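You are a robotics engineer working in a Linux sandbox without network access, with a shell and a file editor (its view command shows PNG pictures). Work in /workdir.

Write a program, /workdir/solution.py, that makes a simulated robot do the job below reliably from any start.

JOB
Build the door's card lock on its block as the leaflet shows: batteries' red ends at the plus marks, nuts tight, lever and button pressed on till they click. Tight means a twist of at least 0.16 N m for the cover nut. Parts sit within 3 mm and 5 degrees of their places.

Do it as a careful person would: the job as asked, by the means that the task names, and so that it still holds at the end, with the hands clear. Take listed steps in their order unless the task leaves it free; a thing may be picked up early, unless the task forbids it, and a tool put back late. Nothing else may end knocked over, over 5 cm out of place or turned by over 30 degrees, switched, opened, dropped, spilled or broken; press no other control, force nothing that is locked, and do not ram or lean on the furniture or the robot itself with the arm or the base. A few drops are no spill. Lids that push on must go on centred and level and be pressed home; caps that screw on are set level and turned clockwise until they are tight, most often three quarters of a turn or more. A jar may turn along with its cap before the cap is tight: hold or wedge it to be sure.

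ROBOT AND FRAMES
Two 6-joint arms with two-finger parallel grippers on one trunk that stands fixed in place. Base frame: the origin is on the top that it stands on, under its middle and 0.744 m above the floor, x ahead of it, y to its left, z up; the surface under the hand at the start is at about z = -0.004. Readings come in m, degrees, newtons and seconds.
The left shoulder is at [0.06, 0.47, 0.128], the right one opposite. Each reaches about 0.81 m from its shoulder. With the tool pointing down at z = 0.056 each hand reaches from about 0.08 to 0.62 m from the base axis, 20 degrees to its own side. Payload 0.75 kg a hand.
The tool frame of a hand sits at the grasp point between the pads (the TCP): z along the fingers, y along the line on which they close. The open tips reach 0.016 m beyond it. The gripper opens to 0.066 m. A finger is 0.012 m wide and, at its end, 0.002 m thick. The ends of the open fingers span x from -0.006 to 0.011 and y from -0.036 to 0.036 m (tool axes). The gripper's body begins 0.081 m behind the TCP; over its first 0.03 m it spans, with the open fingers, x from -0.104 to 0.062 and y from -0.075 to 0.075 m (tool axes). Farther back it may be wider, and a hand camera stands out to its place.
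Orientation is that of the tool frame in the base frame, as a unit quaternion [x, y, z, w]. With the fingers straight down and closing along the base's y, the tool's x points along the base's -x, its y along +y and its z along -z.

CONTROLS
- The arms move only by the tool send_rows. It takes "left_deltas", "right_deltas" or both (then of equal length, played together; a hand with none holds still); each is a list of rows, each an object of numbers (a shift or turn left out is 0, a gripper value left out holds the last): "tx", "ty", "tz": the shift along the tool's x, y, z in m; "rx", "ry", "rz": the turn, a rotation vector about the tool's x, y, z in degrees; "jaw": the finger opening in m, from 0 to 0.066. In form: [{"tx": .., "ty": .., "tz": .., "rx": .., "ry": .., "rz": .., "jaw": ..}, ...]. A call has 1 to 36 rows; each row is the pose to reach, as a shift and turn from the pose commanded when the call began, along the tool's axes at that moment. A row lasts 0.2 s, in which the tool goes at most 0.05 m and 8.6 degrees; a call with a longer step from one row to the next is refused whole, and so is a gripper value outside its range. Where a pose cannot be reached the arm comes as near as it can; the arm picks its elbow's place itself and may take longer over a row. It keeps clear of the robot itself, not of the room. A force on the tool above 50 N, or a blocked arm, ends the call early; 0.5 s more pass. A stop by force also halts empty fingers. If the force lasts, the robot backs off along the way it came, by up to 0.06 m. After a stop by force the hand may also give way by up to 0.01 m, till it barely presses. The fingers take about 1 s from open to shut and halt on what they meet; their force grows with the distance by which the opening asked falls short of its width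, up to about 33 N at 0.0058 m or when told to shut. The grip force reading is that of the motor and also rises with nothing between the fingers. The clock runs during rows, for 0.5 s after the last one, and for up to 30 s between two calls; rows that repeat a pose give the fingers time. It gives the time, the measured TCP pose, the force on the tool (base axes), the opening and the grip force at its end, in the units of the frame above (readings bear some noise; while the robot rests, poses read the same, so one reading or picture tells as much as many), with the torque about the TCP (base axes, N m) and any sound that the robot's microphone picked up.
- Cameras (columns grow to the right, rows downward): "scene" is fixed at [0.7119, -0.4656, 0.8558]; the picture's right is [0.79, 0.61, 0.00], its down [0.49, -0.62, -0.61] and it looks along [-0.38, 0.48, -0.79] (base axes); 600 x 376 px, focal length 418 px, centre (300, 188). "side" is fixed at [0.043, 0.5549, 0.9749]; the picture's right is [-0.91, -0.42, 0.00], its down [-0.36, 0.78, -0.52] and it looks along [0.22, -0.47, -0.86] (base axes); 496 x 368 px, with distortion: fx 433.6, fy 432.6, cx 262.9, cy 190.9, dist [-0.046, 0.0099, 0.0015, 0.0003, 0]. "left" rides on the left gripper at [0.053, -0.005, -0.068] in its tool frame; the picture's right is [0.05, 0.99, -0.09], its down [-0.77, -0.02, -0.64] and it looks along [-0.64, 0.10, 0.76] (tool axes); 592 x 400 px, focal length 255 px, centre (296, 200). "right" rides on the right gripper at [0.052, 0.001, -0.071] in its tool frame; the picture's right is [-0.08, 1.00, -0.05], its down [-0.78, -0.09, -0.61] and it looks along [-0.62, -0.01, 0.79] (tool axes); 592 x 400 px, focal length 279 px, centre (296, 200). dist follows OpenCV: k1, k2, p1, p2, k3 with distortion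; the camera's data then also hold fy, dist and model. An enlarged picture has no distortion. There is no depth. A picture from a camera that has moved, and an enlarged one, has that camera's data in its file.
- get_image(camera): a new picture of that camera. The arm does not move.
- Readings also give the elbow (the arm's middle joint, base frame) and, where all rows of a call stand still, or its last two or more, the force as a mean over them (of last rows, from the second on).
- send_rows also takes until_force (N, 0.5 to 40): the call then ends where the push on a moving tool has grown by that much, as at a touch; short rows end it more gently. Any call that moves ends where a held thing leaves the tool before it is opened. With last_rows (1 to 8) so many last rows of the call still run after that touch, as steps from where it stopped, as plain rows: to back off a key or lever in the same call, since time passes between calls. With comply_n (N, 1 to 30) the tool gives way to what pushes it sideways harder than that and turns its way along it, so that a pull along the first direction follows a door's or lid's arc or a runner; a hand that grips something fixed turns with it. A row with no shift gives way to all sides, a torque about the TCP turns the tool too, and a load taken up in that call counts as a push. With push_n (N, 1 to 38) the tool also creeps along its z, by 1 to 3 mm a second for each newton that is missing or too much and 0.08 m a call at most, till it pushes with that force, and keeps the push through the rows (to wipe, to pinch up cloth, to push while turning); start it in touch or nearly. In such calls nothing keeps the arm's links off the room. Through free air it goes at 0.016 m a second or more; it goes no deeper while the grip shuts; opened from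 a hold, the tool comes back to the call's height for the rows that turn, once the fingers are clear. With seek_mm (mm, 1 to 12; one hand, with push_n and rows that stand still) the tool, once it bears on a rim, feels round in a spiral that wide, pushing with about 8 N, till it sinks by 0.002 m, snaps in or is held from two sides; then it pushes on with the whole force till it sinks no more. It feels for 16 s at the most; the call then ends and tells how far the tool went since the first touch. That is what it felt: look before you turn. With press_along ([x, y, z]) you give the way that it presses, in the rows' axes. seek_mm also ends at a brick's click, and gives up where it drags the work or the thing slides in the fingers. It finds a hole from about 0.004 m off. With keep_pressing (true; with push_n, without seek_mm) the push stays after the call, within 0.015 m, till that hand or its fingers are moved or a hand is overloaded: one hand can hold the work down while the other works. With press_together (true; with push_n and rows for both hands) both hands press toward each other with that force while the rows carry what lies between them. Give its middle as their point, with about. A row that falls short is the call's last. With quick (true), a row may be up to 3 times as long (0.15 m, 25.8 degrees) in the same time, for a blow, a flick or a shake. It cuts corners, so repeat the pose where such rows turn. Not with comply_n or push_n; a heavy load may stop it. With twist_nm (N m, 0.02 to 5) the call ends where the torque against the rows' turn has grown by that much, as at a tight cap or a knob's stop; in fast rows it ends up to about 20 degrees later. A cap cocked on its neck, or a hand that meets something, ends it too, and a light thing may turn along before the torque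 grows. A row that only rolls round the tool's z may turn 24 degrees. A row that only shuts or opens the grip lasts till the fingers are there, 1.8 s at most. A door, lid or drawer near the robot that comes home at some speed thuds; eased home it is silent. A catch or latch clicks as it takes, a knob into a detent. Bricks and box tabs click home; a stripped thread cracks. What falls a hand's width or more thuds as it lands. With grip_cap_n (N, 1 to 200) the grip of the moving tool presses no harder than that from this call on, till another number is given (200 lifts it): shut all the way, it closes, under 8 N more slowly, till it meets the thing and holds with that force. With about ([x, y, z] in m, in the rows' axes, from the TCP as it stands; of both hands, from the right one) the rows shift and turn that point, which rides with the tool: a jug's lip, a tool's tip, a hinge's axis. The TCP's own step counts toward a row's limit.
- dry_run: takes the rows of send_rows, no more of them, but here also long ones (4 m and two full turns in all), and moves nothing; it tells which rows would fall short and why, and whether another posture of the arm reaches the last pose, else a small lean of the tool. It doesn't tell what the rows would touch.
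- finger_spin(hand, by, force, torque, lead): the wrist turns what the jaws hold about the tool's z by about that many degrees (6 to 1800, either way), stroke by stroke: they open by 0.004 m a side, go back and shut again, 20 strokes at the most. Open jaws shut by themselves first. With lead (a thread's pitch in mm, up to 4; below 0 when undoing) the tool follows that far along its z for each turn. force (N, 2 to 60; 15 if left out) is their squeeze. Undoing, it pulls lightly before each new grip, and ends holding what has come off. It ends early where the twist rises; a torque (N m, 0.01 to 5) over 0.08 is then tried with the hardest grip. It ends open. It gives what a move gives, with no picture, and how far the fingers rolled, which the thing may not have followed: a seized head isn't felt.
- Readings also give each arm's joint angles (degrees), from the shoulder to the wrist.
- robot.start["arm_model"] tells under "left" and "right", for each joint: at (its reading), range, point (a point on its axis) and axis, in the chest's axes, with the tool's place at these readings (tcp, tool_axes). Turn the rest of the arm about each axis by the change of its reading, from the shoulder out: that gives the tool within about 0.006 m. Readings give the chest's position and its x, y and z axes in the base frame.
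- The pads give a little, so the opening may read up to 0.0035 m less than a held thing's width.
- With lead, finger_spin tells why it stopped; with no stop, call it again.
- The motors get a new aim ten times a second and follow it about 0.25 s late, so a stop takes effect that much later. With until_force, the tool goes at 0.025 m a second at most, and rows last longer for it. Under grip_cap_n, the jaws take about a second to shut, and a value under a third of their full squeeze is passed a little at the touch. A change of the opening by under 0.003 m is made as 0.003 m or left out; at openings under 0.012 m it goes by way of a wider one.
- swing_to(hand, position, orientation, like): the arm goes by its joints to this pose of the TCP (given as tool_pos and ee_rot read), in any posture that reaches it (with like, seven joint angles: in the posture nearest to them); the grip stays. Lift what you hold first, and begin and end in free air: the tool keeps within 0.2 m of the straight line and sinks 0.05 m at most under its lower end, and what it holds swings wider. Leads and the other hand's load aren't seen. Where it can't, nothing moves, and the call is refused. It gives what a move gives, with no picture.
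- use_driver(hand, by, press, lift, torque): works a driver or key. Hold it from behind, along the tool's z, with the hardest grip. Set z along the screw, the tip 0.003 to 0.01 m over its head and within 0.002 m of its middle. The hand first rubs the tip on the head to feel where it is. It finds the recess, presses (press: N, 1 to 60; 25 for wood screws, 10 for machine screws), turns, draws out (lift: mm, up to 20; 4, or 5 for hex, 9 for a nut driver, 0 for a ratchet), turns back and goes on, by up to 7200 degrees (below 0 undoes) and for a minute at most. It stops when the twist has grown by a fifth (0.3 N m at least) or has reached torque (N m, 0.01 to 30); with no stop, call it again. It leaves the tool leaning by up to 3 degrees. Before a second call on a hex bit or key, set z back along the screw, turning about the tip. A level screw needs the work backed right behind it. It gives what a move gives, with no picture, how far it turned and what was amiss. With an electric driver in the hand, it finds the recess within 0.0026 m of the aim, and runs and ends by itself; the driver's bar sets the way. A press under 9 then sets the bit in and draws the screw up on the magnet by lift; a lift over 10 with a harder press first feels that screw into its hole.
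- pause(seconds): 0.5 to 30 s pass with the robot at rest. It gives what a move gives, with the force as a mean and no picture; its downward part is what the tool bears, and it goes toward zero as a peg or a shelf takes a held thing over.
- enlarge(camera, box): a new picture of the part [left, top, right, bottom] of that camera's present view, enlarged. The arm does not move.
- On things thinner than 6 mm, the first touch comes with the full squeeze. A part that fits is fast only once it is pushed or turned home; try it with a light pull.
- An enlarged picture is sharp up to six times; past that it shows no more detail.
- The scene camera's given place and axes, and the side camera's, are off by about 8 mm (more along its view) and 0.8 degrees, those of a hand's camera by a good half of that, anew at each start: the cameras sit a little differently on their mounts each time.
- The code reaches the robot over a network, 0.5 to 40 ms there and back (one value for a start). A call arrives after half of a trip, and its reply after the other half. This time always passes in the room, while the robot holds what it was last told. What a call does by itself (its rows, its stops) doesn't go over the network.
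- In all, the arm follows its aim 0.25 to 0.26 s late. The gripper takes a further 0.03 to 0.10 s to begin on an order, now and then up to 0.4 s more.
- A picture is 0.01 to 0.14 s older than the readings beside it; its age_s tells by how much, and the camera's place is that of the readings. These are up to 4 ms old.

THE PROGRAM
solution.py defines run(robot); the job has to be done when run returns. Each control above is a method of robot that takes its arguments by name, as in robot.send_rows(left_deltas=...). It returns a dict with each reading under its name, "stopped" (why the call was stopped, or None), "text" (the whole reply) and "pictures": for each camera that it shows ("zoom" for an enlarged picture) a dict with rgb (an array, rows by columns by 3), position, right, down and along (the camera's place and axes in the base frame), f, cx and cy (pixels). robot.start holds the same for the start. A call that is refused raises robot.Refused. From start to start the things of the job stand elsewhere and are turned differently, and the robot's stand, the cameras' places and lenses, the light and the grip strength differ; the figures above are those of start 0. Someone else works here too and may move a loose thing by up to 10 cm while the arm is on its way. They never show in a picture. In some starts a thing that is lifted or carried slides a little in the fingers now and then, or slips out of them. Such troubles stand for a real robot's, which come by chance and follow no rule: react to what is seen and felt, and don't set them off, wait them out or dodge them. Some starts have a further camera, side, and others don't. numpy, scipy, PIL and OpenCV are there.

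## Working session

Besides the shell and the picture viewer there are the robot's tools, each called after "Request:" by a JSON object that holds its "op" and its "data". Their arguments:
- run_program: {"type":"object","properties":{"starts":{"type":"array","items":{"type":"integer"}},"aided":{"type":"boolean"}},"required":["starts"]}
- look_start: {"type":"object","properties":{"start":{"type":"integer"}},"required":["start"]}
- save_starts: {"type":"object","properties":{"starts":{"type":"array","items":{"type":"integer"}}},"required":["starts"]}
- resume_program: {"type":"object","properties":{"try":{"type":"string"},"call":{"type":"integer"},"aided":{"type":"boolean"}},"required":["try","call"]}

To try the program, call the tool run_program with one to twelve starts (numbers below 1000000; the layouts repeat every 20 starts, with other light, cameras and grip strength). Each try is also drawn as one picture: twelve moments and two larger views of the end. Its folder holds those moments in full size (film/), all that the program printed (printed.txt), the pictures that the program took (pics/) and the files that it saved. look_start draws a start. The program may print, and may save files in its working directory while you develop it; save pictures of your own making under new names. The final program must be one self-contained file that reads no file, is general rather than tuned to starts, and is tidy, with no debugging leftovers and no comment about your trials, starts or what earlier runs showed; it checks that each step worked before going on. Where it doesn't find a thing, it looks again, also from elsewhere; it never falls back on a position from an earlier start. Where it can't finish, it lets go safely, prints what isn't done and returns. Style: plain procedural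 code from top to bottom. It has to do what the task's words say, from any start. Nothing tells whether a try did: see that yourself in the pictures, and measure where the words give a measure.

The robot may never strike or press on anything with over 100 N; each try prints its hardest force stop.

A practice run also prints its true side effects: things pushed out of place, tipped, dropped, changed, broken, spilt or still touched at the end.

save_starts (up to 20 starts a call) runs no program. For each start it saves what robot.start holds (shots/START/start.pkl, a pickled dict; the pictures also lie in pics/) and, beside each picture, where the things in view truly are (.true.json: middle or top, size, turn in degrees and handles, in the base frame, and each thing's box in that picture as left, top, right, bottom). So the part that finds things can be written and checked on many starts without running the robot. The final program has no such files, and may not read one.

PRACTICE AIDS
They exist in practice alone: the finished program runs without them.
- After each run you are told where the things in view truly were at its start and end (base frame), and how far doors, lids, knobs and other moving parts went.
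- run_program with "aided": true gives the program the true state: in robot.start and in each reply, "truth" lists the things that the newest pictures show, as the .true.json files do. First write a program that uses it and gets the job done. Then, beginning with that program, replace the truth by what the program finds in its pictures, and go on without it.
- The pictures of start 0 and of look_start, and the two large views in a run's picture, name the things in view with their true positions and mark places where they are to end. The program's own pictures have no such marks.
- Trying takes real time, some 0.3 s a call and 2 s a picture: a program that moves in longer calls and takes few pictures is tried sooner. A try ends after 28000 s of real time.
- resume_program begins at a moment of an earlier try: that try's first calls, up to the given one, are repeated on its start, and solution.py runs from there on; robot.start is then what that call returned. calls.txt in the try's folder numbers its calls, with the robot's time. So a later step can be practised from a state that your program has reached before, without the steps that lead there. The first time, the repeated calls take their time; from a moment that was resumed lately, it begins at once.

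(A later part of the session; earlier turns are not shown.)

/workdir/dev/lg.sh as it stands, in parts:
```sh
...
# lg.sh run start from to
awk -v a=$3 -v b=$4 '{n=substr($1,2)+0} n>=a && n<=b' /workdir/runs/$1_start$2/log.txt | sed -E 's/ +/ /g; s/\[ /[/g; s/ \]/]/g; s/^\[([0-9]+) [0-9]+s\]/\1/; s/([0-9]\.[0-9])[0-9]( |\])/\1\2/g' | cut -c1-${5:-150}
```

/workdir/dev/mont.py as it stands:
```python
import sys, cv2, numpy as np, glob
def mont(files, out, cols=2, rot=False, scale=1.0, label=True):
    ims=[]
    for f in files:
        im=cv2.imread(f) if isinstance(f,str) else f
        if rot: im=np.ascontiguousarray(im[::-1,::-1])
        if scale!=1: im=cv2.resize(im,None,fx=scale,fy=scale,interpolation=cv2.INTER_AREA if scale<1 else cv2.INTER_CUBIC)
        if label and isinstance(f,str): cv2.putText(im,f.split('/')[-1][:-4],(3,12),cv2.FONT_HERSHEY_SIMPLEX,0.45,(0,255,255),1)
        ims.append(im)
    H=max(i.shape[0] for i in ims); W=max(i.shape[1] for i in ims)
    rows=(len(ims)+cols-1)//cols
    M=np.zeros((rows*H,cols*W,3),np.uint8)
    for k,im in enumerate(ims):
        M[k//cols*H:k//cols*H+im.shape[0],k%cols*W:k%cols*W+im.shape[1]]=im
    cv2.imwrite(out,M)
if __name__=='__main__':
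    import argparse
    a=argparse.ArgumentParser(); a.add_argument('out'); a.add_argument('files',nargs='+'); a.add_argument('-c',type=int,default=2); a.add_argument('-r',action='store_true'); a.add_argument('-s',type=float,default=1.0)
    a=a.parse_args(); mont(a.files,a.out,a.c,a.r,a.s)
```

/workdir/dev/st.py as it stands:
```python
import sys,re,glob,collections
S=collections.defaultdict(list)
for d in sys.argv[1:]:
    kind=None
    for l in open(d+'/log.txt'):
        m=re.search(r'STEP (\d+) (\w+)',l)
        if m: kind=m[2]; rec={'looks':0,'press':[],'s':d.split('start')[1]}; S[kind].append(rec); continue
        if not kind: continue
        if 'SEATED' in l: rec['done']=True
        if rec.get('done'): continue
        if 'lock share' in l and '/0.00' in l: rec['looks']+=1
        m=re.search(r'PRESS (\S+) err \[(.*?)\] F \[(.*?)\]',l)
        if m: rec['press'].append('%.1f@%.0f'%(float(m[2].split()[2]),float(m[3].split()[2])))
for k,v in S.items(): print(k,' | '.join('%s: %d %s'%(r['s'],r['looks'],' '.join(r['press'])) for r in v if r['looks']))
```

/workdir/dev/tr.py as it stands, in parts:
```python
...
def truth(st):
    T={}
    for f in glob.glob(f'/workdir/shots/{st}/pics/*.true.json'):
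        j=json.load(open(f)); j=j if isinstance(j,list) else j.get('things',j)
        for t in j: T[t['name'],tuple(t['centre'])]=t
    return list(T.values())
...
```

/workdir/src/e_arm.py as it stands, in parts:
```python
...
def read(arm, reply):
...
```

Request:
{"op": "run_program", "data": {"starts": [66,67,68,69,70,71,72,73,74,75,76,77]}}

```text
start 66: the program ran to its end; ended at 874 s after 516 calls; force stops 0; side effects: none; picture: runs/033_start66/film.png
truly, at the start (base frame, m): square spindle middle [0.424, 0.245, 0.042], turned -22.0 degrees; spring cassette middle [0.488, 0.381, 0.014], turned -26.0 degrees; clutch wheel middle [0.15, 0.048, 0.014], turned -68.0 degrees; bolt bush middle [0.411, 0.391, 0.015], turned -125.0 degrees; lock motor middle [0.267, 0.221, 0.019], turned 160.0 degrees; reader circuit middle [0.323, 0.359, 0.017], turned -38.0 degrees; battery holder middle [0.351, -0.418, 0.01], turned -32.0 degrees; lock battery middle [0.129, -0.179, 0.015], turned 122.0 degrees; lock battery middle [0.478, -0.329, 0.004], turned 23.0 degrees; lock battery middle [0.281, -0.265, 0.015], turned 146.0 degrees; lock cover middle [0.213, 0.019, 0.029], turned 86.0 degrees; cover nut middle [0.188, -0.226, 0.017], turned -101.0 degrees; cover nut middle [0.135, -0.304, 0.017], turned -46.0 degrees; bolt button middle [0.233, -0.397, 0.01], turned -16.0 degrees; lock lever middle [0.185, 0.314, 0.021], turned 60.0 degrees; lock block middle [0.358, 0.009, 0.051], turned -94.0 degrees
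truly, at the end (base frame, m): square spindle middle [0.362, 0.064, 0.068], turned 174.0 degrees; spring cassette middle [0.362, 0.064, 0.06], turned -96.0 degrees; clutch wheel middle [0.362, 0.064, 0.072], turned 172.0 degrees; bolt bush middle [0.365, 0.111, 0.061], turned 141.0 degrees; lock motor middle [0.359, 0.021, 0.065], turned 87.0 degrees; reader circuit middle [0.357, -0.015, 0.063], turned -94.0 degrees; battery holder middle [0.304, -0.105, 0.061], turned -38.0 degrees; lock battery middle [0.15, -0.001, 0.015], turned -94.0 degrees; lock battery middle [0.316, -0.09, 0.068], turned -39.0 degrees; lock battery middle [0.304, -0.105, 0.063], turned 141.0 degrees; lock cover middle [0.213, 0.019, 0.029], turned 86.0 degrees; cover nut middle [0.188, -0.226, 0.017], turned -101.0 degrees; cover nut middle [0.135, -0.304, 0.017], turned -46.0 degrees; bolt button middle [0.233, -0.397, 0.01], turned -16.0 degrees; lock lever middle [0.185, 0.314, 0.021], turned 60.0 degrees
Once more: the cassette can't be put in as it is held.
Once more: the battery does not sit as it should.
Once more: the lock can't be made out.
Once more: no hand can take the battery as it lies.
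Stopped because no hand can take the battery as it lies.  Not fitted: battery, battery, cover, nut, nut, lever, button.

start 67: the program ran to its end; ended at 601 s after 312 calls; force stops 0; side effects: none; picture: runs/033_start67/film.png
truly, at the start (base frame, m): square spindle middle [0.408, 0.261, 0.041], turned -76.0 degrees; spring cassette middle [0.396, 0.409, 0.013], turned -23.0 degrees; clutch wheel middle [0.348, 0.243, 0.013], turned 64.0 degrees; bolt bush middle [0.475, 0.368, 0.013], turned 82.0 degrees; lock motor middle [0.291, 0.207, 0.017], turned 172.0 degrees; reader circuit middle [0.237, 0.415, 0.014], turned 10.0 degrees; battery holder middle [0.333, -0.389, 0.011], turned 66.0 degrees; lock battery middle [0.166, -0.17, 0.014], turned -45.0 degrees; lock battery middle [0.22, -0.177, 0.014], turned -65.0 degrees; lock battery middle [0.09, -0.059, 0.003], turned -89.0 degrees; lock cover middle [0.25, 0.02, 0.028], turned 93.0 degrees; cover nut middle [0.291, -0.155, 0.015], turned -120.0 degrees; cover nut middle [0.187, -0.339, 0.015], turned 10.0 degrees; bolt button middle [0.359, -0.31, 0.018], turned -30.0 degrees; lock lever middle [0.17, 0.271, 0.023], turned 169.0 degrees; lock block middle [0.382, 0.02, 0.049], turned -90.0 degrees
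truly, at the end (base frame, m): square spindle middle [0.381, 0.075, 0.067], turned 178.0 degrees; spring cassette middle [0.381, 0.075, 0.059], turned -2.0 degrees; clutch wheel middle [0.381, 0.075, 0.071], turned 85.0 degrees; bolt bush middle [0.381, 0.123, 0.059], turned -9.0 degrees; lock motor middle [0.382, 0.032, 0.063], turned -90.0 degrees; reader circuit middle [0.382, -0.004, 0.061], turned -90.0 degrees; battery holder middle [0.382, -0.067, 0.06], turned -90.0 degrees; lock battery middle [0.166, -0.17, 0.014], turned -45.0 degrees; lock battery middle [0.22, -0.177, 0.014], turned -65.0 degrees; lock battery middle [0.09, -0.059, 0.003], turned -89.0 degrees; lock cover middle [0.25, 0.02, 0.028], turned 93.0 degrees; cover nut middle [0.291, -0.155, 0.015], turned -120.0 degrees; cover nut middle [0.187, -0.339, 0.015], turned 10.0 degrees; bolt button middle [0.359, -0.31, 0.018], turned -30.0 degrees; lock lever middle [0.17, 0.271, 0.023], turned 169.0 degrees
Once more: the motor can't be put in as it is held.
Once more: no hand can take the battery as it lies.
Once more: no hand can take the battery as it lies.
Once more: no hand can take the battery as it lies.
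Stopped because no hand can take the battery as it lies.  Not fitted: battery, battery, battery, cover, nut, nut, lever, button.

start 68: the program ran to its end; ended at 1348 s after 741 calls; force stops 0; side effects: none; picture: runs/033_start68/film.png
truly, at the start (base frame, m): square spindle middle [0.452, 0.278, 0.038], turned -93.0 degrees; spring cassette middle [0.496, 0.417, 0.01], turned -135.0 degrees; clutch wheel middle [0.276, 0.306, 0.01], turned 127.0 degrees; bolt bush middle [0.182, 0.243, 0.01], turned -139.0 degrees; lock motor middle [0.177, 0.183, 0.014], turned -111.0 degrees; reader circuit middle [0.408, 0.379, 0.012], turned -123.0 degrees; battery holder middle [0.393, -0.294, 0.011], turned -117.0 degrees; lock battery middle [0.474, -0.269, 0.011], turned -104.0 degrees; lock battery middle [0.206, -0.153, 0.011], turned 49.0 degrees; lock battery middle [0.412, -0.196, 0.011], turned -67.0 degrees; lock cover middle [0.26, 0.036, 0.025], turned 86.0 degrees; cover nut middle [0.296, -0.219, 0.012], turned -41.0 degrees; cover nut middle [0.299, -0.279, 0.012], turned 153.0 degrees; bolt button middle [0.309, -0.371, 0.004], turned 34.0 degrees; lock lever middle [0.229, 0.313, 0.022], turned 177.0 degrees; lock block middle [0.391, 0.041, 0.046], turned -93.0 degrees
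truly, at the end (base frame, m): square spindle middle [0.393, 0.096, 0.064], turned 175.0 degrees; spring cassette middle [0.393, 0.095, 0.056], turned 85.0 degrees; clutch wheel middle [0.393, 0.096, 0.068], turned -7.0 degrees; bolt bush middle [0.395, 0.142, 0.056], turned 128.0 degrees; lock motor middle [0.391, 0.053, 0.06], turned 88.0 degrees; reader circuit middle [0.39, 0.017, 0.058], turned -92.0 degrees; battery holder middle [0.387, -0.046, 0.057], turned -92.0 degrees; lock battery middle [0.369, -0.045, 0.06], turned -93.0 degrees; lock battery middle [0.386, -0.046, 0.06], turned 88.0 degrees; lock battery middle [0.404, -0.048, 0.061], turned -93.0 degrees; lock cover middle [0.39, 0.042, 0.069], turned -93.0 degrees; cover nut middle [0.397, 0.177, 0.087], turned -113.0 degrees; cover nut middle [0.384, -0.095, 0.087], turned 169.0 degrees; bolt button middle [0.395, 0.143, 0.091], turned -56.0 degrees; lock lever middle [0.354, 0.099, 0.097], turned -95.0 degrees; lock block middle [0.39, 0.041, 0.046], turned -93.0 degrees
Once more: the motor can't be put in as it is held.
Once more: the nut can't be made out in the fingers.
The lock is built.

start 69: the program ran to its end; ended at 675 s after 328 calls; force stops 0; side effects: none; picture: runs/033_start69/film.png
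truly, at the start (base frame, m): square spindle middle [0.467, 0.308, 0.041], turned 20.0 degrees; spring cassette middle [0.418, 0.448, 0.013], turned -69.0 degrees; clutch wheel middle [0.42, 0.322, 0.013], turned 23.0 degrees; bolt bush middle [0.302, -0.198, 0.014], turned 135.0 degrees; lock motor middle [0.322, 0.277, 0.018], turned -156.0 degrees; reader circuit middle [0.301, 0.367, 0.016], turned 110.0 degrees; battery holder middle [0.414, -0.24, 0.015], turned 3.0 degrees; lock battery middle [0.51, -0.086, 0.014], turned 96.0 degrees; lock battery middle [0.601, -0.202, 0.003], turned -85.0 degrees; lock battery middle [0.36, -0.137, 0.014], turned 151.0 degrees; lock cover middle [0.254, -0.062, 0.028], turned 84.0 degrees; cover nut middle [0.324, 0.451, 0.016], turned 77.0 degrees; cover nut middle [0.322, -0.234, 0.016], turned -130.0 degrees; bolt button middle [0.365, -0.313, 0.019], turned 125.0 degrees; lock lever middle [0.245, 0.179, 0.02], turned 94.0 degrees; lock block middle [0.424, 0.067, 0.05], turned -88.0 degrees
truly, at the end (base frame, m): square spindle middle [0.422, 0.123, 0.067], turned -89.0 degrees; spring cassette middle [0.422, 0.123, 0.059], turned 1.0 degrees; clutch wheel middle [0.422, 0.123, 0.071], turned 89.0 degrees; bolt bush middle [0.42, 0.169, 0.06], turned 152.0 degrees; lock motor middle [0.423, 0.08, 0.064], turned -88.0 degrees; reader circuit middle [0.425, 0.043, 0.062], turned -88.0 degrees; battery holder middle [0.427, -0.019, 0.061], turned -88.0 degrees; lock battery middle [0.51, -0.086, 0.014], turned 96.0 degrees; lock battery middle [0.601, -0.202, 0.003], turned -85.0 degrees; lock battery middle [0.427, -0.019, 0.064], turned 91.0 degrees; lock cover middle [0.254, -0.062, 0.028], turned 84.0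 degrees; cover nut middle [0.323, 0.451, 0.016], turned 77.0 degrees; cover nut middle [0.322, -0.234, 0.016], turned -130.0 degrees; bolt button middle [0.365, -0.313, 0.019], turned 125.0 degrees; lock lever middle [0.245, 0.179, 0.02], turned 94.0 degrees; door lock work board middle [0.364, 0.065, 0.013], turned -88.0 degrees
Once more: no hand can take the battery as it lies.
Once more: no hand can take the battery as it lies.
Once more: no hand can take the battery as it lies.
Stopped because no hand can take the battery as it lies.  Not fitted: battery, battery, cover, nut, nut, lever, button.

start 70: the program ran to its end; ended at 1310 s after 696 calls; force stops 0; side effects: none; picture: runs/033_start70/film.png
truly, at the start (base frame, m): square spindle middle [0.473, 0.269, 0.044], turned 165.0 degrees; spring cassette middle [0.485, 0.414, 0.016], turned -139.0 degrees; clutch wheel middle [0.369, 0.249, 0.016], turned -95.0 degrees; bolt bush middle [0.184, 0.269, 0.005], turned -51.0 degrees; lock motor middle [0.297, 0.278, 0.02], turned -139.0 degrees; reader circuit middle [0.383, 0.426, 0.015], turned -147.0 degrees; battery holder middle [0.48, -0.377, 0.014], turned 57.0 degrees; lock battery middle [0.288, -0.271, 0.017], turned -128.0 degrees; lock battery middle [0.506, -0.218, 0.017], turned 22.0 degrees; lock battery middle [0.419, -0.24, 0.017], turned -39.0 degrees; lock cover middle [0.304, 0.045, 0.031], turned -77.0 degrees; cover nut middle [0.355, -0.176, 0.018], turned -74.0 degrees; cover nut middle [0.31, -0.328, 0.018], turned -51.0 degrees; bolt button middle [0.36, -0.312, 0.021], turned -105.0 degrees; lock lever middle [0.243, 0.301, 0.028], turned -178.0 degrees; lock block middle [0.433, 0.027, 0.052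], turned -88.0 degrees
truly, at the end (base frame, m): square spindle middle [0.43, 0.083, 0.07], turned 2.0 degrees; spring cassette middle [0.43, 0.083, 0.062], turned -87.0 degrees; clutch wheel middle [0.43, 0.083, 0.074], turned 91.0 degrees; lock motor middle [0.432, 0.04, 0.066], turned -87.0 degrees; reader circuit middle [0.433, 0.004, 0.064], turned -87.0 degrees; battery holder middle [0.437, -0.059, 0.063], turned -88.0 degrees; lock battery middle [0.454, -0.059, 0.066], turned -88.0 degrees; lock battery middle [0.419, -0.059, 0.066], turned -88.0 degrees; lock battery middle [0.437, -0.058, 0.066], turned 92.0 degrees; lock cover middle [0.432, 0.028, 0.075], turned -87.0 degrees; cover nut middle [0.426, 0.163, 0.093], turned -34.0 degrees; cover nut middle [0.439, -0.108, 0.093], turned 97.0 degrees; bolt button middle [0.428, 0.129, 0.097], turned 168.0 degrees; lock lever middle [0.39, 0.08, 0.103], turned -87.0 degrees
The lock is built.

start 71: the program ran to its end; ended at 961 s after 542 calls; force stops 0; side effects: none; picture: runs/033_start71/film.png
truly, at the start (base frame, m): square spindle middle [0.488, 0.298, 0.039], turned 14.0 degrees; spring cassette middle [0.539, 0.332, 0.011], turned 100.0 degrees; clutch wheel middle [0.421, 0.44, 0.011], turned 124.0 degrees; bolt bush middle [0.541, 0.406, 0.012], turned 62.0 degrees; lock motor middle [0.301, 0.315, 0.016], turned 85.0 degrees; reader circuit middle [0.48, 0.431, 0.014], turned -128.0 degrees; battery holder middle [0.401, -0.358, 0.007], turned 15.0 degrees; lock battery middle [0.504, -0.225, 0.012], turned 55.0 degrees; lock battery middle [0.403, -0.182, 0.012], turned -94.0 degrees; lock battery middle [0.34, -0.139, 0.012], turned 13.0 degrees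; lock cover middle [0.261, 0.106, 0.026], turned -96.0 degrees; cover nut middle [0.256, -0.143, 0.014], turned 22.0 degrees; cover nut middle [0.314, -0.294, 0.014], turned -2.0 degrees; bolt button middle [0.36, -0.235, 0.017], turned -46.0 degrees; lock lever middle [0.225, 0.314, 0.009], turned 125.0 degrees; lock block middle [0.421, 0.063, 0.048], turned -94.0 degrees
truly, at the end (base frame, m): square spindle middle [0.425, 0.118, 0.065], turned -95.0 degrees; spring cassette middle [0.425, 0.118, 0.057], turned 175.0 degrees; clutch wheel middle [0.425, 0.118, 0.069], turned 83.0 degrees; bolt bush middle [0.429, 0.165, 0.058], turned 167.0 degrees; lock motor middle [0.423, 0.074, 0.062], turned 86.0 degrees; reader circuit middle [0.419, 0.039, 0.06], turned -94.0 degrees; battery holder middle [0.416, -0.023, 0.059], turned -94.0 degrees; lock battery middle [0.433, -0.025, 0.062], turned -94.0 degrees; lock battery middle [0.398, -0.021, 0.063], turned -94.0 degrees; lock battery middle [0.415, -0.024, 0.061], turned 86.0 degrees; lock cover middle [0.422, 0.063, 0.07], turned -94.0 degrees; cover nut middle [0.256, -0.143, 0.014], turned 22.0 degrees; cover nut middle [0.407, -0.07, 0.093], turned -152.0 degrees; bolt button middle [0.361, -0.235, 0.017], turned -46.0 degrees; lock lever middle [0.225, 0.314, 0.009], turned 125.0 degrees; door lock work board middle [0.361, 0.067, 0.011], turned -94.0 degrees
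Once more: the motor can't be put in as it is held.
Once more: the nut is not on its stud.
Once more: the nut is not where it was.
Once more: the nut is not where it was.
Stopped because the nut has moved.  Not fitted: nut, nut, lever, button.

start 72: the program ran to its end; ended at 1534 s after 859 calls; force stops 0; side effects: none; picture: runs/033_start72/film.png
truly, at the start (base frame, m): square spindle middle [0.374, 0.203, 0.039], turned -44.0 degrees; spring cassette middle [0.405, 0.326, 0.011], turned -124.0 degrees; clutch wheel middle [0.334, 0.25, 0.011], turned -116.0 degrees; bolt bush middle [0.221, -0.388, 0.011], turned -90.0 degrees; lock motor middle [0.286, 0.219, 0.015], turned -114.0 degrees; reader circuit middle [0.251, 0.346, 0.009], turned 118.0 degrees; battery holder middle [0.47, -0.353, 0.012], turned -50.0 degrees; lock battery middle [0.473, -0.244, 0.012], turned 98.0 degrees; lock battery middle [0.161, -0.211, 0.012], turned -59.0 degrees; lock battery middle [0.148, -0.093, 0.012], turned -51.0 degrees; lock cover middle [0.228, -0.067, 0.026], turned 87.0 degrees; cover nut middle [0.251, -0.28, 0.013], turned 85.0 degrees; cover nut middle [0.189, 0.308, 0.013], turned -93.0 degrees; bolt button middle [0.33, -0.472, 0.005], turned -120.0 degrees; lock lever middle [0.161, 0.175, 0.017], turned -156.0 degrees; lock block middle [0.363, -0.053, 0.047], turned -86.0 degrees
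truly, at the end (base frame, m): square spindle middle [0.358, 0.002, 0.065], turned -177.0 degrees; spring cassette middle [0.359, 0.002, 0.057], turned 94.0 degrees; clutch wheel middle [0.359, 0.002, 0.069], turned -177.0 degrees; bolt bush middle [0.355, 0.049, 0.057], turned 79.0 degrees; lock motor middle [0.361, -0.041, 0.061], turned 94.0 degrees; reader circuit middle [0.364, -0.077, 0.059], turned -86.0 degrees; battery holder middle [0.368, -0.14, 0.058], turned -86.0 degrees; lock battery middle [0.351, -0.141, 0.062], turned -86.0 degrees; lock battery middle [0.369, -0.14, 0.061], turned 94.0 degrees; lock cover middle [0.362, -0.053, 0.07], turned -86.0 degrees; cover nut middle [0.352, 0.083, 0.088], turned 3.0 degrees; cover nut middle [0.372, -0.188, 0.088], turned -94.0 degrees; bolt button middle [0.354, 0.049, 0.092], turned -101.0 degrees; lock lever middle [0.319, -0.002, 0.098], turned -84.0 degrees; lock block middle [0.362, -0.053, 0.047], turned -86.0 degrees; door lock work board middle [0.303, -0.057, 0.01], turned -86.0 degrees
Once more: no spindle was found.
The lock is built.

start 73: the program ran to its end; ended at 1192 s after 639 calls; force stops 0; side effects: none; picture: runs/033_start73/film.png
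truly, at the start (base frame, m): square spindle middle [0.501, 0.265, 0.043], turned -169.0 degrees; spring cassette middle [0.273, 0.42, 0.015], turned 1.0 degrees; clutch wheel middle [0.453, 0.289, 0.015], turned 86.0 degrees; bolt bush middle [0.483, 0.404, 0.016], turned -114.0 degrees; lock motor middle [0.547, 0.274, 0.02], turned 100.0 degrees; reader circuit middle [0.348, 0.428, 0.018], turned 21.0 degrees; battery holder middle [0.432, -0.335, 0.017], turned -163.0 degrees; lock battery middle [0.334, -0.215, 0.016], turned -173.0 degrees; lock battery middle [0.193, -0.134, 0.016], turned 170.0 degrees; lock battery middle [0.241, -0.183, 0.016], turned 85.0 degrees; lock cover middle [0.23, 0.044, 0.03], turned -100.0 degrees; cover nut middle [0.254, -0.241, 0.018], turned -90.0 degrees; cover nut middle [0.285, -0.275, 0.018], turned -106.0 degrees; bolt button middle [0.337, -0.32, 0.021], turned 169.0 degrees; lock lever middle [0.262, 0.331, 0.022], turned 96.0 degrees; lock block middle [0.424, 0.032, 0.052], turned -97.0 degrees
truly, at the end (base frame, m): square spindle middle [0.43, 0.087, 0.069], turned -8.0 degrees; spring cassette middle [0.43, 0.087, 0.061], turned -7.0 degrees; clutch wheel middle [0.431, 0.088, 0.073], turned -8.0 degrees; bolt bush middle [0.436, 0.134, 0.062], turned 145.0 degrees; lock motor middle [0.426, 0.045, 0.066], turned 83.0 degrees; reader circuit middle [0.421, 0.009, 0.064], turned -97.0 degrees; battery holder middle [0.415, -0.054, 0.063], turned -96.0 degrees; lock battery middle [0.415, -0.054, 0.065], turned 83.0 degrees; lock battery middle [0.397, -0.052, 0.067], turned -97.0 degrees; lock battery middle [0.432, -0.057, 0.065], turned -97.0 degrees; lock cover middle [0.425, 0.032, 0.074], turned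 -96.0 degrees; cover nut middle [0.233, -0.001, 0.018], turned 61.0 degrees; cover nut middle [0.409, -0.103, 0.093], turned -23.0 degrees; bolt button middle [0.337, -0.32, 0.021], turned 169.0 degrees; lock lever middle [0.262, 0.331, 0.022], turned 96.0 degrees; door lock work board middle [0.365, 0.039, 0.015], turned -97.0 degrees
Once more: the nut is not where it was.
Once more: the nut has moved.
Once more: the nut can't be made out in the fingers.
Stopped because the nut can't be made out in the fingers.  Not fitted: nut, lever, button.

start 74: the program ran to its end; ended at 1295 s after 695 calls; force stops 0; side effects: none; picture: runs/033_start74/film.png
truly, at the start (base frame, m): square spindle middle [0.425, 0.211, 0.043], turned 152.0 degrees; spring cassette middle [0.23, 0.324, 0.015], turned 159.0 degrees; clutch wheel middle [0.426, 0.275, 0.015], turned 61.0 degrees; bolt bush middle [0.468, 0.299, 0.016], turned -50.0 degrees; lock motor middle [0.328, 0.148, 0.02], turned 110.0 degrees; reader circuit middle [0.398, 0.325, 0.018], turned -97.0 degrees; battery holder middle [0.454, -0.479, 0.006], turned -13.0 degrees; lock battery middle [0.524, -0.315, 0.015], turned 174.0 degrees; lock battery middle [0.222, -0.305, 0.016], turned 92.0 degrees; lock battery middle [0.183, -0.166, 0.016], turned -66.0 degrees; lock cover middle [0.245, -0.045, 0.03], turned -89.0 degrees; cover nut middle [0.271, -0.342, 0.018], turned 93.0 degrees; cover nut middle [0.354, -0.423, 0.018], turned -81.0 degrees; bolt button middle [0.378, -0.469, 0.01], turned -155.0 degrees; lock lever middle [0.185, 0.157, 0.019], turned -77.0 degrees; lock block middle [0.397, -0.053, 0.052], turned -86.0 degrees
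truly, at the end (base frame, m): square spindle middle [0.394, 0.002, 0.069], turned -177.0 degrees; spring cassette middle [0.394, 0.002, 0.061], turned -87.0 degrees; clutch wheel middle [0.394, 0.002, 0.073], turned 93.0 degrees; bolt bush middle [0.391, 0.049, 0.062], turned -136.0 degrees; lock motor middle [0.397, -0.041, 0.066], turned 94.0 degrees; reader circuit middle [0.399, -0.077, 0.064], turned -87.0 degrees; battery holder middle [0.403, -0.139, 0.063], turned -87.0 degrees; lock battery middle [0.421, -0.139, 0.065], turned -87.0 degrees; lock battery middle [0.404, -0.14, 0.065], turned 93.0 degrees; lock battery middle [0.386, -0.14, 0.065], turned -87.0 degrees; lock cover middle [0.398, -0.053, 0.074], turned -86.0 degrees; cover nut middle [0.389, 0.083, 0.093], turned 98.0 degrees; cover nut middle [0.405, -0.189, 0.093], turned -6.0 degrees; bolt button middle [0.391, 0.049, 0.096], turned -165.0 degrees; lock lever middle [0.355, -0.002, 0.103], turned -85.0 degrees; lock block middle [0.397, -0.053, 0.052], turned -87.0 degrees
The lock is built.

start 75: the program ran to its end; ended at 1417 s after 789 calls; force stops 0; side effects: none; picture: runs/033_start75/film.png
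truly, at the start (base frame, m): square spindle middle [0.425, 0.21, 0.038], turned -91.0 degrees; spring cassette middle [0.396, 0.268, 0.01], turned 136.0 degrees; clutch wheel middle [0.3, 0.091, 0.01], turned 67.0 degrees; bolt bush middle [0.292, 0.322, 0.01], turned -175.0 degrees; lock motor middle [0.221, 0.138, 0.014], turned 175.0 degrees; reader circuit middle [0.416, 0.345, 0.012], turned 177.0 degrees; battery holder middle [0.335, -0.453, 0.007], turned -41.0 degrees; lock battery middle [0.47, -0.273, 0.011], turned -85.0 degrees; lock battery middle [0.42, -0.278, 0.011], turned -85.0 degrees; lock battery middle [0.508, -0.223, 0.011], turned 86.0 degrees; lock cover middle [0.239, -0.079, 0.025], turned 85.0 degrees; cover nut middle [0.29, -0.282, 0.012], turned 130.0 degrees; cover nut middle [0.253, -0.415, 0.012], turned 67.0 degrees; bolt button middle [0.324, -0.339, 0.015], turned 28.0 degrees; lock lever middle [0.168, 0.24, 0.022], turned 164.0 degrees; lock block middle [0.398, -0.034, 0.046], turned -85.0 degrees
truly, at the end (base frame, m): square spindle middle [0.393, 0.02, 0.064], turned -84.0 degrees; spring cassette middle [0.393, 0.02, 0.056], turned -174.0 degrees; clutch wheel middle [0.393, 0.02, 0.068], turned 5.0 degrees; bolt bush middle [0.389, 0.067, 0.056], turned -110.0 degrees; lock motor middle [0.398, -0.023, 0.06], turned 95.0 degrees; reader circuit middle [0.4, -0.058, 0.058], turned -84.0 degrees; battery holder middle [0.406, -0.121, 0.057], turned -85.0 degrees; lock battery middle [0.389, -0.122, 0.06], turned -85.0 degrees; lock battery middle [0.425, -0.119, 0.06], turned -85.0 degrees; lock battery middle [0.407, -0.121, 0.06], turned 95.0 degrees; lock cover middle [0.399, -0.036, 0.069], turned -85.0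 degrees; cover nut middle [0.41, -0.17, 0.087], turned 154.0 degrees; cover nut middle [0.386, 0.101, 0.087], turned -10.0 degrees; bolt button middle [0.389, 0.067, 0.091], turned 123.0 degrees; lock lever middle [0.354, 0.015, 0.097], turned -83.0 degrees; lock block middle [0.398, -0.035, 0.046], turned -85.0 degrees
Once more: the spindle won't go into its place.
The lock is built.

start 76: the program ran to its end; ended at 612 s after 277 calls; force stops 0; side effects: none; picture: runs/033_start76/film.png
truly, at the start (base frame, m): square spindle middle [0.449, 0.232, 0.042], turned 71.0 degrees; spring cassette middle [0.504, 0.346, 0.014], turned 79.0 degrees; clutch wheel middle [0.364, 0.203, 0.014], turned -143.0 degrees; bolt bush middle [0.23, -0.354, 0.015], turned 113.0 degrees; lock motor middle [0.321, 0.267, 0.019], turned 152.0 degrees; reader circuit middle [0.167, 0.094, 0.015], turned 17.0 degrees; battery holder middle [0.37, -0.424, 0.011], turned -160.0 degrees; lock battery middle [0.538, -0.261, 0.004], turned -37.0 degrees; lock battery middle [0.48, -0.237, 0.015], turned -97.0 degrees; lock battery middle [0.233, -0.27, 0.015], turned -159.0 degrees; lock cover middle [0.251, 0.014, 0.029], turned 90.0 degrees; cover nut middle [0.287, -0.17, 0.017], turned -44.0 degrees; cover nut middle [0.295, 0.341, 0.017], turned -87.0 degrees; bolt button middle [0.324, -0.355, 0.02], turned -178.0 degrees; lock lever middle [0.246, 0.296, 0.026], turned -172.0 degrees; lock block middle [0.396, -0.007, 0.05], turned -91.0 degrees
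truly, at the end (base frame, m): square spindle middle [0.396, 0.048, 0.068], turned 89.0 degrees; spring cassette middle [0.396, 0.048, 0.06], turned -1.0 degrees; clutch wheel middle [0.396, 0.048, 0.072], turned 87.0 degrees; bolt bush middle [0.397, 0.095, 0.061], turned 98.0 degrees; lock motor middle [0.396, 0.005, 0.065], turned 89.0 degrees; reader circuit middle [0.396, -0.031, 0.063], turned -91.0 degrees; battery holder middle [0.394, -0.095, 0.062], turned -91.0 degrees; lock battery middle [0.538, -0.261, 0.004], turned -37.0 degrees; lock battery middle [0.48, -0.237, 0.015], turned -97.0 degrees; lock battery middle [0.233, -0.27, 0.015], turned -159.0 degrees; lock cover middle [0.251, 0.014, 0.029], turned 90.0 degrees; cover nut middle [0.287, -0.17, 0.017], turned -44.0 degrees; cover nut middle [0.295, 0.341, 0.017], turned -87.0 degrees; bolt button middle [0.324, -0.355, 0.02], turned -178.0 degrees; lock lever middle [0.246, 0.298, 0.026], turned -173.0 degrees
Once more: no hand can take the battery as it lies.
Once more: no hand can take the battery as it lies.
Once more: no hand can take the battery as it lies.
Stopped because no hand can take the battery as it lies.  Not fitted: battery, battery, battery, cover, nut, nut, lever, button.

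start 77: the program ran to its end; ended at 785 s after 396 calls; force stops 0; side effects: none; picture: runs/033_start77/film.png
truly, at the start (base frame, m): square spindle middle [0.465, 0.216, 0.039], turned 158.0 degrees; spring cassette middle [0.353, 0.343, 0.011], turned -9.0 degrees; clutch wheel middle [0.407, 0.249, 0.011], turned 113.0 degrees; bolt bush middle [0.543, 0.342, 0.001], turned -105.0 degrees; lock motor middle [0.186, -0.06, 0.016], turned -177.0 degrees; reader circuit middle [0.444, 0.343, 0.014], turned 80.0 degrees; battery holder middle [0.419, -0.373, 0.013], turned 24.0 degrees; lock battery middle [0.465, -0.135, 0.012], turned 81.0 degrees; lock battery middle [0.51, -0.294, 0.001], turned -91.0 degrees; lock battery middle [0.396, -0.277, 0.012], turned 88.0 degrees; lock cover middle [0.256, -0.02, 0.026], turned 94.0 degrees; cover nut middle [0.216, -0.232, 0.014], turned -108.0 degrees; cover nut middle [0.223, -0.387, 0.014], turned 4.0 degrees; bolt button middle [0.336, -0.385, 0.017], turned -131.0 degrees; lock lever middle [0.204, 0.234, 0.015], turned -70.0 degrees; lock block middle [0.396, -0.02, 0.048], turned -94.0 degrees
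truly, at the end (base frame, m): square spindle middle [0.401, 0.035, 0.065], turned -94.0 degrees; spring cassette middle [0.4, 0.035, 0.057], turned 0.0 degrees; clutch wheel middle [0.4, 0.035, 0.069], turned 173.0 degrees; bolt bush middle [0.404, 0.082, 0.058], turned -38.0 degrees; lock motor middle [0.397, -0.008, 0.062], turned 85.0 degrees; reader circuit middle [0.395, -0.044, 0.06], turned -94.0 degrees; battery holder middle [0.389, -0.106, 0.059], turned -94.0 degrees; lock battery middle [0.465, -0.135, 0.012], turned 81.0 degrees; lock battery middle [0.407, -0.107, 0.061], turned -95.0 degrees; lock battery middle [0.389, -0.106, 0.061], turned 85.0 degrees; lock cover middle [0.256, -0.02, 0.026], turned 94.0 degrees; cover nut middle [0.216, -0.232, 0.014], turned -108.0 degrees; cover nut middle [0.223, -0.387, 0.014], turned 4.0 degrees; bolt button middle [0.336, -0.385, 0.017], turned -131.0 degrees; lock lever middle [0.204, 0.234, 0.015], turned -70.0 degrees
Once more: the cassette does not sit as it should.
Once more: no hand can take the battery as it lies.
Once more: no hand can take the battery as it lies.
Once more: no hand can take the battery as it lies.
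Stopped because no hand can take the battery as it lies.  Not fitted: battery, cover, nut, nut, lever, button.
```

```bash
cd /workdir; for s in 66 67 68 69 70 71 72 73 74 75 76 77; do echo "== $s $(ls -l --time-style=full-iso runs/033_start$s/log.txt | awk '{print $7}' | cut -c1-5) $(tail -1 runs/033_start$s/log.txt)"; grep -h "TROUBLE\|NONE" runs/033_start$s/log.txt | sed -E 's/ +/ /g' | cut -c1-170 | uniq -f2 -w40 | head -7; done
```

```text
== 66 12:35 [516 874s] END cpu 97
[101 203s] TROUBLE the cassette can't be put in as it is held ['do_step', 'bring', 'insert', 'seat_for_held']
[310 562s] TROUBLE the battery does not sit as it should ['do_step', 'check_seated']
[362 626s] FOUND 17 views cpu 6 battery NONE
[379 659s] TROUBLE the lock can't be made out ['do_step', 'bring', 'insert', 'come_over']
[441 743s] FOUND 17 views cpu 6 battery NONE
[441 743s] plan battery NONE [ 0.16 -0. 0.01] tilt 0 cpu 2.3
[450 770s] TROUBLE no hand can take the battery as it lies ['do_step', 'bring', 'take_hold']
== 67 12:29 [312 601s] END cpu 97
[188 350s] TROUBLE the motor can't be put in as it is held ['do_step', 'bring', 'insert', 'seat_for_held']
[270 495s] plan battery NONE [ 0.09 -0.06 -0.01] tilt 1 cpu 1.9
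[273 507s] plan battery NONE [ 0.09 -0.06 -0. ] tilt 0 cpu 1.9
[279 522s] TROUBLE no hand can take the battery as it lies ['do_step', 'bring', 'take_hold']
[281 526s] plan battery NONE [ 0.09 -0.06 -0. ] tilt 0 cpu 1.9
[289 545s] TROUBLE no hand can take the battery as it lies ['do_step', 'bring', 'take_hold']
[291 549s] plan battery NONE [ 0.09 -0.06 -0. ] tilt 0 cpu 2.1
== 68 13:02 [741 1348s] END cpu 83
[170 317s] TROUBLE the motor can't be put in as it is held ['do_step', 'bring', 'insert', 'seat_for_held']
[542 961s] TROUBLE the nut can't be made out in the fingers ['do_step', 'bring', 'lift_off', 'measure_held']
== 69 12:31 [328 675s] END cpu 134
[287 537s] plan battery NONE [ 0.51 -0.08 0.01] tilt 0 cpu 4.4
[295 570s] TROUBLE no hand can take the battery as it lies ['do_step', 'bring', 'take_hold']
[297 574s] plan battery NONE [ 0.51 -0.08 0.01] tilt 0 cpu 4.3
[305 603s] TROUBLE no hand can take the battery as it lies ['do_step', 'bring', 'take_hold']
[307 606s] plan battery NONE [ 0.51 -0.08 0.01] tilt 0 cpu 4.2
[315 635s] TROUBLE no hand can take the battery as it lies ['do_step', 'bring', 'take_hold']
[317 639s] plan battery NONE [ 0.51 -0.08 0.01] tilt 0 cpu 4.1
== 70 13:04 [696 1310s] END cpu 98
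== 71 12:40 [542 961s] END cpu 120
[169 318s] TROUBLE the motor can't be put in as it is held ['do_step', 'bring', 'insert', 'seat_for_held']
[417 760s] TROUBLE the nut is not on its stud ['do_step', 'tighten', 'reach_back']
[421 766s] TROUBLE the nut is not where it was ['do_step', 'bring', 'take_hold']
[539 950s] TROUBLE the nut has moved ['do_step', 'bring', 'take_hold']
== 72 13:06 [859 1534s] END cpu 113
[91 178s] FOUND 16 views cpu 31 spindle NONE; cassette 0.64 [404 328 10] t1; bush 0.83 [ 224 -387 11] t0; wheel 0.73 [334 252 10] t0; motor 0.56 [286 220 14] t0; circuit 
[143 241s] FOUND 16 views cpu 7 spindle NONE
[143 241s] TROUBLE no spindle was found ['do_step', 'next_part']
== 73 12:50 [639 1192s] END cpu 95
[537 968s] TROUBLE the nut is not where it was ['do_step', 'bring', 'take_hold']
[574 1070s] TROUBLE the nut has moved ['do_step', 'bring', 'take_hold']
[608 1142s] TROUBLE the nut can't be made out in the fingers ['do_step', 'bring', 'lift_off', 'measure_held']
== 74 13:00 [695 1295s] END cpu 108
== 75 13:06 [789 1417s] END cpu 96
[144 252s] TROUBLE the spindle won't go into its place ['do_step', 'bring', 'insert', 'enter']
== 76 12:29 [277 612s] END cpu 146
[236 445s] plan battery NONE [ 0.53 -0.27 -0. ] tilt 1 cpu 5.6
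[238 457s] plan battery NONE [ 0.53 -0.27 -0.01] tilt 0 cpu 5.9
[244 484s] TROUBLE no hand can take the battery as it lies ['do_step', 'bring', 'take_hold']
[246 488s] plan battery NONE [ 0.53 -0.27 -0.01] tilt 0 cpu 5.9
[254 523s] TROUBLE no hand can take the battery as it lies ['do_step', 'bring', 'take_hold']
[256 527s] plan battery NONE [ 0.53 -0.27 -0.01] tilt 0 cpu 6.2
[264 564s] TROUBLE no hand can take the battery as it lies ['do_step', 'bring', 'take_hold']
== 77 12:33 [396 785s] END cpu 143
[119 237s] TROUBLE the cassette does not sit as it should ['do_step', 'check_seated']
[355 636s] plan battery NONE [ 0.46 -0.14 0. ] tilt 0 cpu 5.3
[363 670s] TROUBLE no hand can take the battery as it lies ['do_step', 'bring', 'take_hold']
[365 674s] plan battery NONE [ 0.46 -0.14 0. ] tilt 0 cpu 5.2
[373 705s] TROUBLE no hand can take the battery as it lies ['do_step', 'bring', 'take_hold']
[375 709s] plan battery NONE [ 0.46 -0.14 0. ] tilt 0 cpu 5.4
[383 742s] TROUBLE no hand can take the battery as it lies ['do_step', 'bring', 'take_hold']
```

```bash
cd /workdir && python3 dev/st.py runs/033_* | cut -c1-900
```

```text
spindle 66: 1 -0.2@22 | 67: 1 -4.6@20 | 68: 1 -0.6@22 | 69: 1 -1.4@21 | 70: 1 -0.4@19 | 71: 1 -0.6@26 | 72: 1 1.4@24 1.3@35 -0.5@43 | 73: 1 -1.9@24 | 74: 1 -5.8@20 | 75: 8  | 75: 1 0.7@24 | 76: 1 1.5@26 1.5@29 1.5@40 | 77: 1 1.4@26 1.3@34 1.3@41
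cassette 66: 1 -0.1@19 | 67: 1 -1.0@23 | 68: 1 -0.4@25 | 69: 1 -0.1@24 | 70: 1 -0.1@23 | 71: 1 -0.1@22 | 72: 1 -0.6@21 | 73: 1 -0.4@21 | 74: 1 0.1@24 | 75: 2 -0.6@26 | 76: 1 0.1@27 | 77: 1 0.4@22 | 77: 2 -0.5@20
bush 66: 1 -0.0@26 | 67: 1 -1.1@24 | 68: 1 -0.3@24 | 69: 1 -0.4@25 | 70: 1 0.0@25 | 71: 1 -0.1@30 | 72: 1 -0.8@24 | 73: 1 -0.5@22 | 74: 1 -0.2@23 | 75: 2 -0.3@27 | 76: 1 -0.5@26 | 77: 1 -0.4@26
wheel 66: 1 0.4@22 | 67: 1 -1.1@21 | 68: 1 0.4@22 | 69: 1 -0.2@26 | 70: 1 0.3@20 | 71: 1 -0.0@29 | 72: 4 -0.3@27 | 73: 1 -0.0@26 | 74: 1 -0.1@20 | 75: 1 0.5@23 | 76: 1 0.3@22 | 77: 2 0.0@20
motor 66: 1 0.5@20 | 67: 1 -0.4@22 | 68: 1 0.4@26 | 69: 1 0.1@22 | 70: 1 0.3@20 | 71: 1 0.3@20 | 72: 1 -0.0@22 | 73: 1 -0.2@24 | 74: 1 0.3@21 | 75: 2 -0.1@22 | 76: 1 0.2@23 | 77: 1 -0.1@26
circuit 66: 1 0.4@21 | 67: 1 0.0@25 | 68: 1 0.1@24 | 69: 1 -0.3@26 | 70: 1 0.4@24 | 71: 1 0.3@20 | 72: 1 0.1@19 | 73: 1 -0.1@22 | 74: 1 0.2@21 | 75: 3 0.2@20 | 76: 1 -0.4@24 | 77: 1 0.4@25
holder 66: 1 -0.1@22 | 67: 1 -0.3@22 | 68: 1 -0.2@24 | 69: 1 -0.1@26 | 70: 1 -0.1@20 | 71: 1 -0.4@20 | 72: 1 -0.4@19 | 73: 1 -0.3@20 | 74: 1 -0.3@22 | 75: 1 -0.2@22 | 76: 1 -0.5@23 | 77: 1 -0.3@26
battery 66: 1 -0.7@7 | 66: 1 1.6@8 1.4@22 1.1@32 | 68: 1 1.8@10 -0.9@17 | 68: 1 1.6@12 -0.7@19 | 68: 1 1.8@9 -1.3@15 | 69: 1 3.1@12 1.7@20 1.6@25 1.4@34 | 70: 1 1.2@10 0.0@16 | 70: 1 0.6@8 | 70: 1 1.0@6 | 71: 1 3.5@8 0.3@16 | 71: 1 2.4@11 -2.1@16 | 71: 1 2.8@8 0.8@16 | 72: 1 2.7@11 2.2@20 0.6@26 | 72: 1 2.6@10 1.0@18 | 72: 1 2.6@15 2.4@21 2.2@30 1.8@43 | 73: 1 3.5@9 -0.0@16 | 73: 1 1.1@7 | 73: 1 1.5@14 -2.0@16 | 74: 1 -0.5@6 | 74: 1 1.8@7 1.3@16 0.6@32 | 74: 1 0.5@8 | 75: 1 0.6@6 | 75: 1 0.2@6 | 75: 1 0.1@6 | 77: 1 -0.2@3 | 77: 1 2.2@8 1.9@16 1.5@26 1.3@34
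cover 68: 2 0.3@26 | 70: 2 0.6@27 | 71: 2 0.6@26 | 72: 2 -0.2@27 | 73: 2 -0.0@24 | 74: 2 -0.1@28 | 75: 2 0.4@25
nut 68: 1  | 68: 1  | 70: 2  | 70: 1  | 71: 1  | 72: 1  | 72: 1  | 73: 1  | 74: 1  | 74: 1  | 75: 1  | 75: 1 
lever 68: 1 -0.9@10 -0.1@6 | 70: 1 -0.9@12 -0.0@8 | 72: 1 -0.2@6 -0.1@8 | 74: 1 1.2@11 0.2@20 0.2@30 -1.8@38 | 75: 1 -0.4@12 -0.9@24 -0.4@30 0.1@14
button 68: 1 1.3@11 1.1@17 0.9@25 -0.3@33 0.2@8 | 70: 1 1.2@10 0.2@21 -0.0@10 | 72: 2 0.9@6 -0.1@14 0.0@13 | 74: 2 0.3@8 0.3@6 | 75: 2 1.8@6 0.7@13 0.6@12
```

```bash
cd /workdir && ls runs/033_start69/ runs/033_start69/film | grep -v "^o0\|state_" | tr '\n' ' '; rm -f v/a.png; python3 dev/mont.py v/a.png runs/033_start67/o0273_m_battery.jpg runs/033_start69/o0289_m_battery.jpg runs/033_start76/o0238_m_battery.jpg runs/033_start77/o0357_m_battery.jpg $(for s in 67 69 76 77; do ls runs/033_start$s/film/* | head -1; done) -c 4 -s 0.7
```

```text
runs/033_start69/: calls.txt film film.png log.txt pics printed.txt snaps.pkl solution.py v0040_pan.jpg v0043_pan.jpg v0046_pan.jpg v0049_pan.jpg v0053_pan.jpg v0056_pan.jpg v0059_pan.jpg v0062_pan.jpg views_62.pkl  runs/033_start69/film: 00_0s.png 01_33s.png 02_59s.png 03_89s.png 04_144s.png 05_191s.png 06_233s.png 07_296s.png 08_365s.png 09_454s.png 10_548s.png 11_675s.png 
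```

View /workdir/v/a.png

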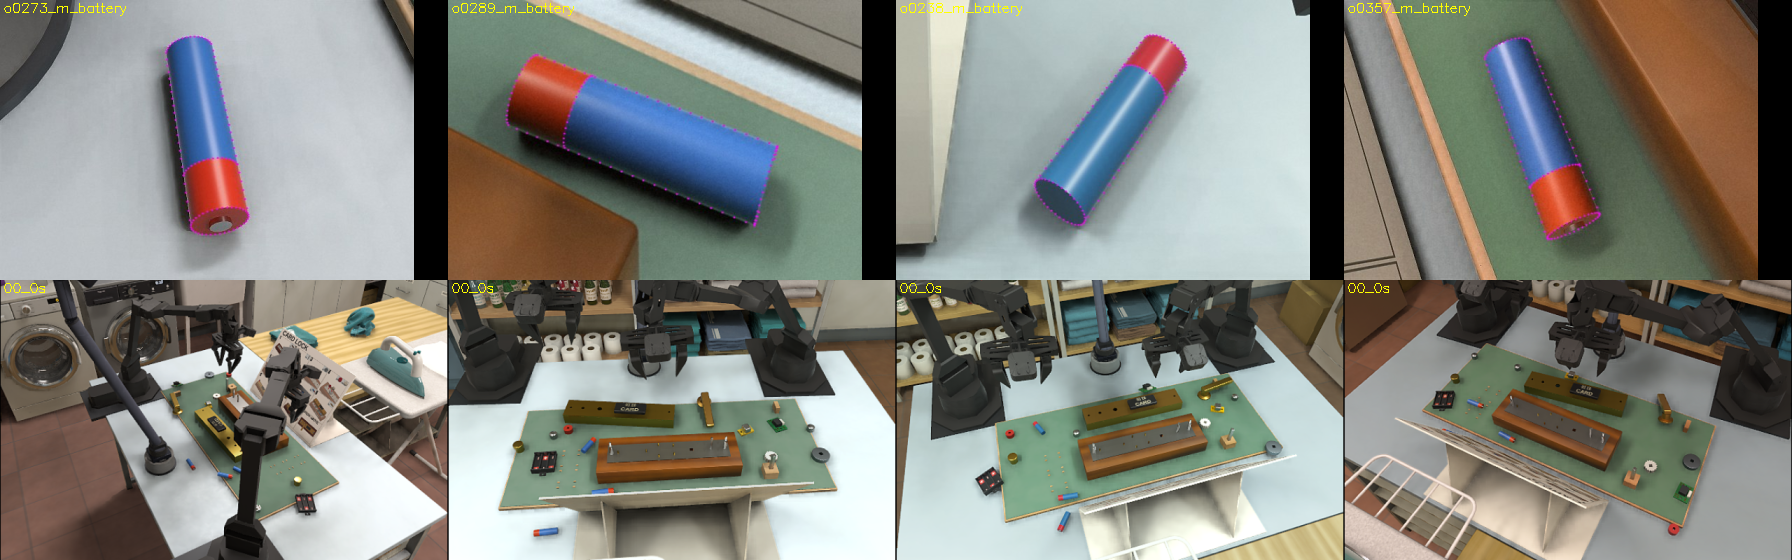

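```bash
cd /workdir && cat dev/tr.py; python3 - <<'EOF'
exec(open('/workdir/dev/tr.py').read())
for st in (7,27,9,29,17,37):
    print(st,'; '.join(f"{t['name'].split()[-1][:4]} {t['middle'][0]*1000:.0f},{t['middle'][1]*1000:.0f} {t.get('turn',t.get('turned',0)):.0f}" for t in truth(st) if 'middle' in t and any(k in t['name'] for k in('battery','nut','button','block','lever','cass'))))
print(truth(7)[0]); print([t['name'] for t in truth(7)])
EOF
```

```text
import json,glob,numpy as np
def truth(st):
    T={}
    for f in glob.glob(f'/workdir/shots/{st}/pics/*.true.json'):
        j=json.load(open(f)); j=j if isinstance(j,list) else j.get('things',j)
        for t in j: T[t['name'],tuple(t['centre'])]=t
    return list(T.values())
if __name__=='__main__':
  for st in range(20):
    T=truth(st); b=[t for t in T+truth(st+20) if t['name']=='lock block']
    s=''
    if b:
        b=b[0]; c=np.array(b['centre'][:2]); y=np.radians(b['yaw']); ex=np.array([np.cos(y),np.sin(y)])
        d=lambda x,s:np.linalg.norm(c+ex*x-np.array([.06,.47*s]))*1000
        s='stud R %.0f L %.0f spindle %.0f'%(d(.136,-1),d(-.136,1),d(-.055,1))
    print(st,len(T),s,' '.join('%s:%d'%(t['name'].split()[-1],t.get('tilt',0)) for t in T if t.get('tilt',0)>2))
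  print(T[0])
0 16 stud R 524 L 448 spindle 507 cassette:17 battery:11 battery:11 battery:11 nut:126 lever:23
1 16 stud R 534 L 424 spindle 476 cassette:26 battery:11 battery:169 battery:11
2 16 stud R 448 L 510 spindle 577 lever:16
3 16 stud R 498 L 478 spindle 526 holder:17 battery:11 battery:11 battery:11 lever:23
4 16 stud R 499 L 499 spindle 560 cassette:17 battery:11 battery:11 battery:11 lever:16
5 16 stud R 553 L 404 spindle 453 battery:11 battery:11 battery:11 lever:23
6 16 stud R 448 L 448 spindle 506 holder:12 battery:11 battery:18 battery:11 button:80 lever:16
7 16 stud R 479 L 450 spindle 510 circuit:22 holder:11 battery:11 battery:11 battery:174 lever:6
8 16 stud R 496 L 448 spindle 501 battery:11 battery:11 battery:146
9 16 stud R 545 L 448 spindle 502 battery:11 battery:133 battery:11 lever:16
10 16 stud R 523 L 479 spindle 537 circuit:16 holder:12 battery:11 battery:4 battery:11
11 16 stud R 531 L 459 spindle 507 holder:10 battery:11 battery:3 battery:11 lever:8
12 16 stud R 420 L 486 spindle 556 circuit:16 battery:11 battery:11 battery:11 lever:16
13 16 stud R 505 L 486 spindle 533 battery:5 battery:11 battery:11 lever:16
14 16 stud R 446 L 507 spindle 575 battery:25 battery:11 battery:11 lever:23
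15 16 stud R 461 L 492 spindle 559 holder:11 battery:3 battery:3 battery:11
16 16 stud R 467 L 480 spindle 540 circuit:26 holder:10 battery:142 battery:11 battery:11
17 16 stud R 453 L 495 spindle 552 battery:11 battery:101 battery:11 lever:23
18 15 stud R 463 L 507 spindle 575 battery:23 battery:11 battery:11 lever:16
19 16 stud R 499 L 445 spindle 495 bush:36 circuit:13 holder:10 battery:11 battery:11 battery:11 lever:16
{'name': 'square spindle', 'centre': [0.464, 0.285, 0.043], 'size': [0.008, 0.008, 0.068], 'yaw': 102.0, 'tilt': 0, 'foot_top_z': [0.009, 0.077], 'box': [355, 186, 374, 215]}
7 
27 
9 
29 
17 
37 
{'name': 'square spindle', 'centre': [0.408, 0.261, 0.041], 'size': [0.008, 0.008, 0.068], 'yaw': -76.0, 'tilt': 0, 'foot_top_z': [0.007, 0.075], 'box': [443, 142, 484, 170]}
['square spindle', 'spring cassette', 'clutch wheel', 'bolt bush', 'lock motor', 'reader circuit', 'battery holder', 'lock battery', 'lock battery', 'lock battery', 'lock cover', 'cover nut', 'cover nut', 'bolt button', 'lock lever', 'lock block']
```

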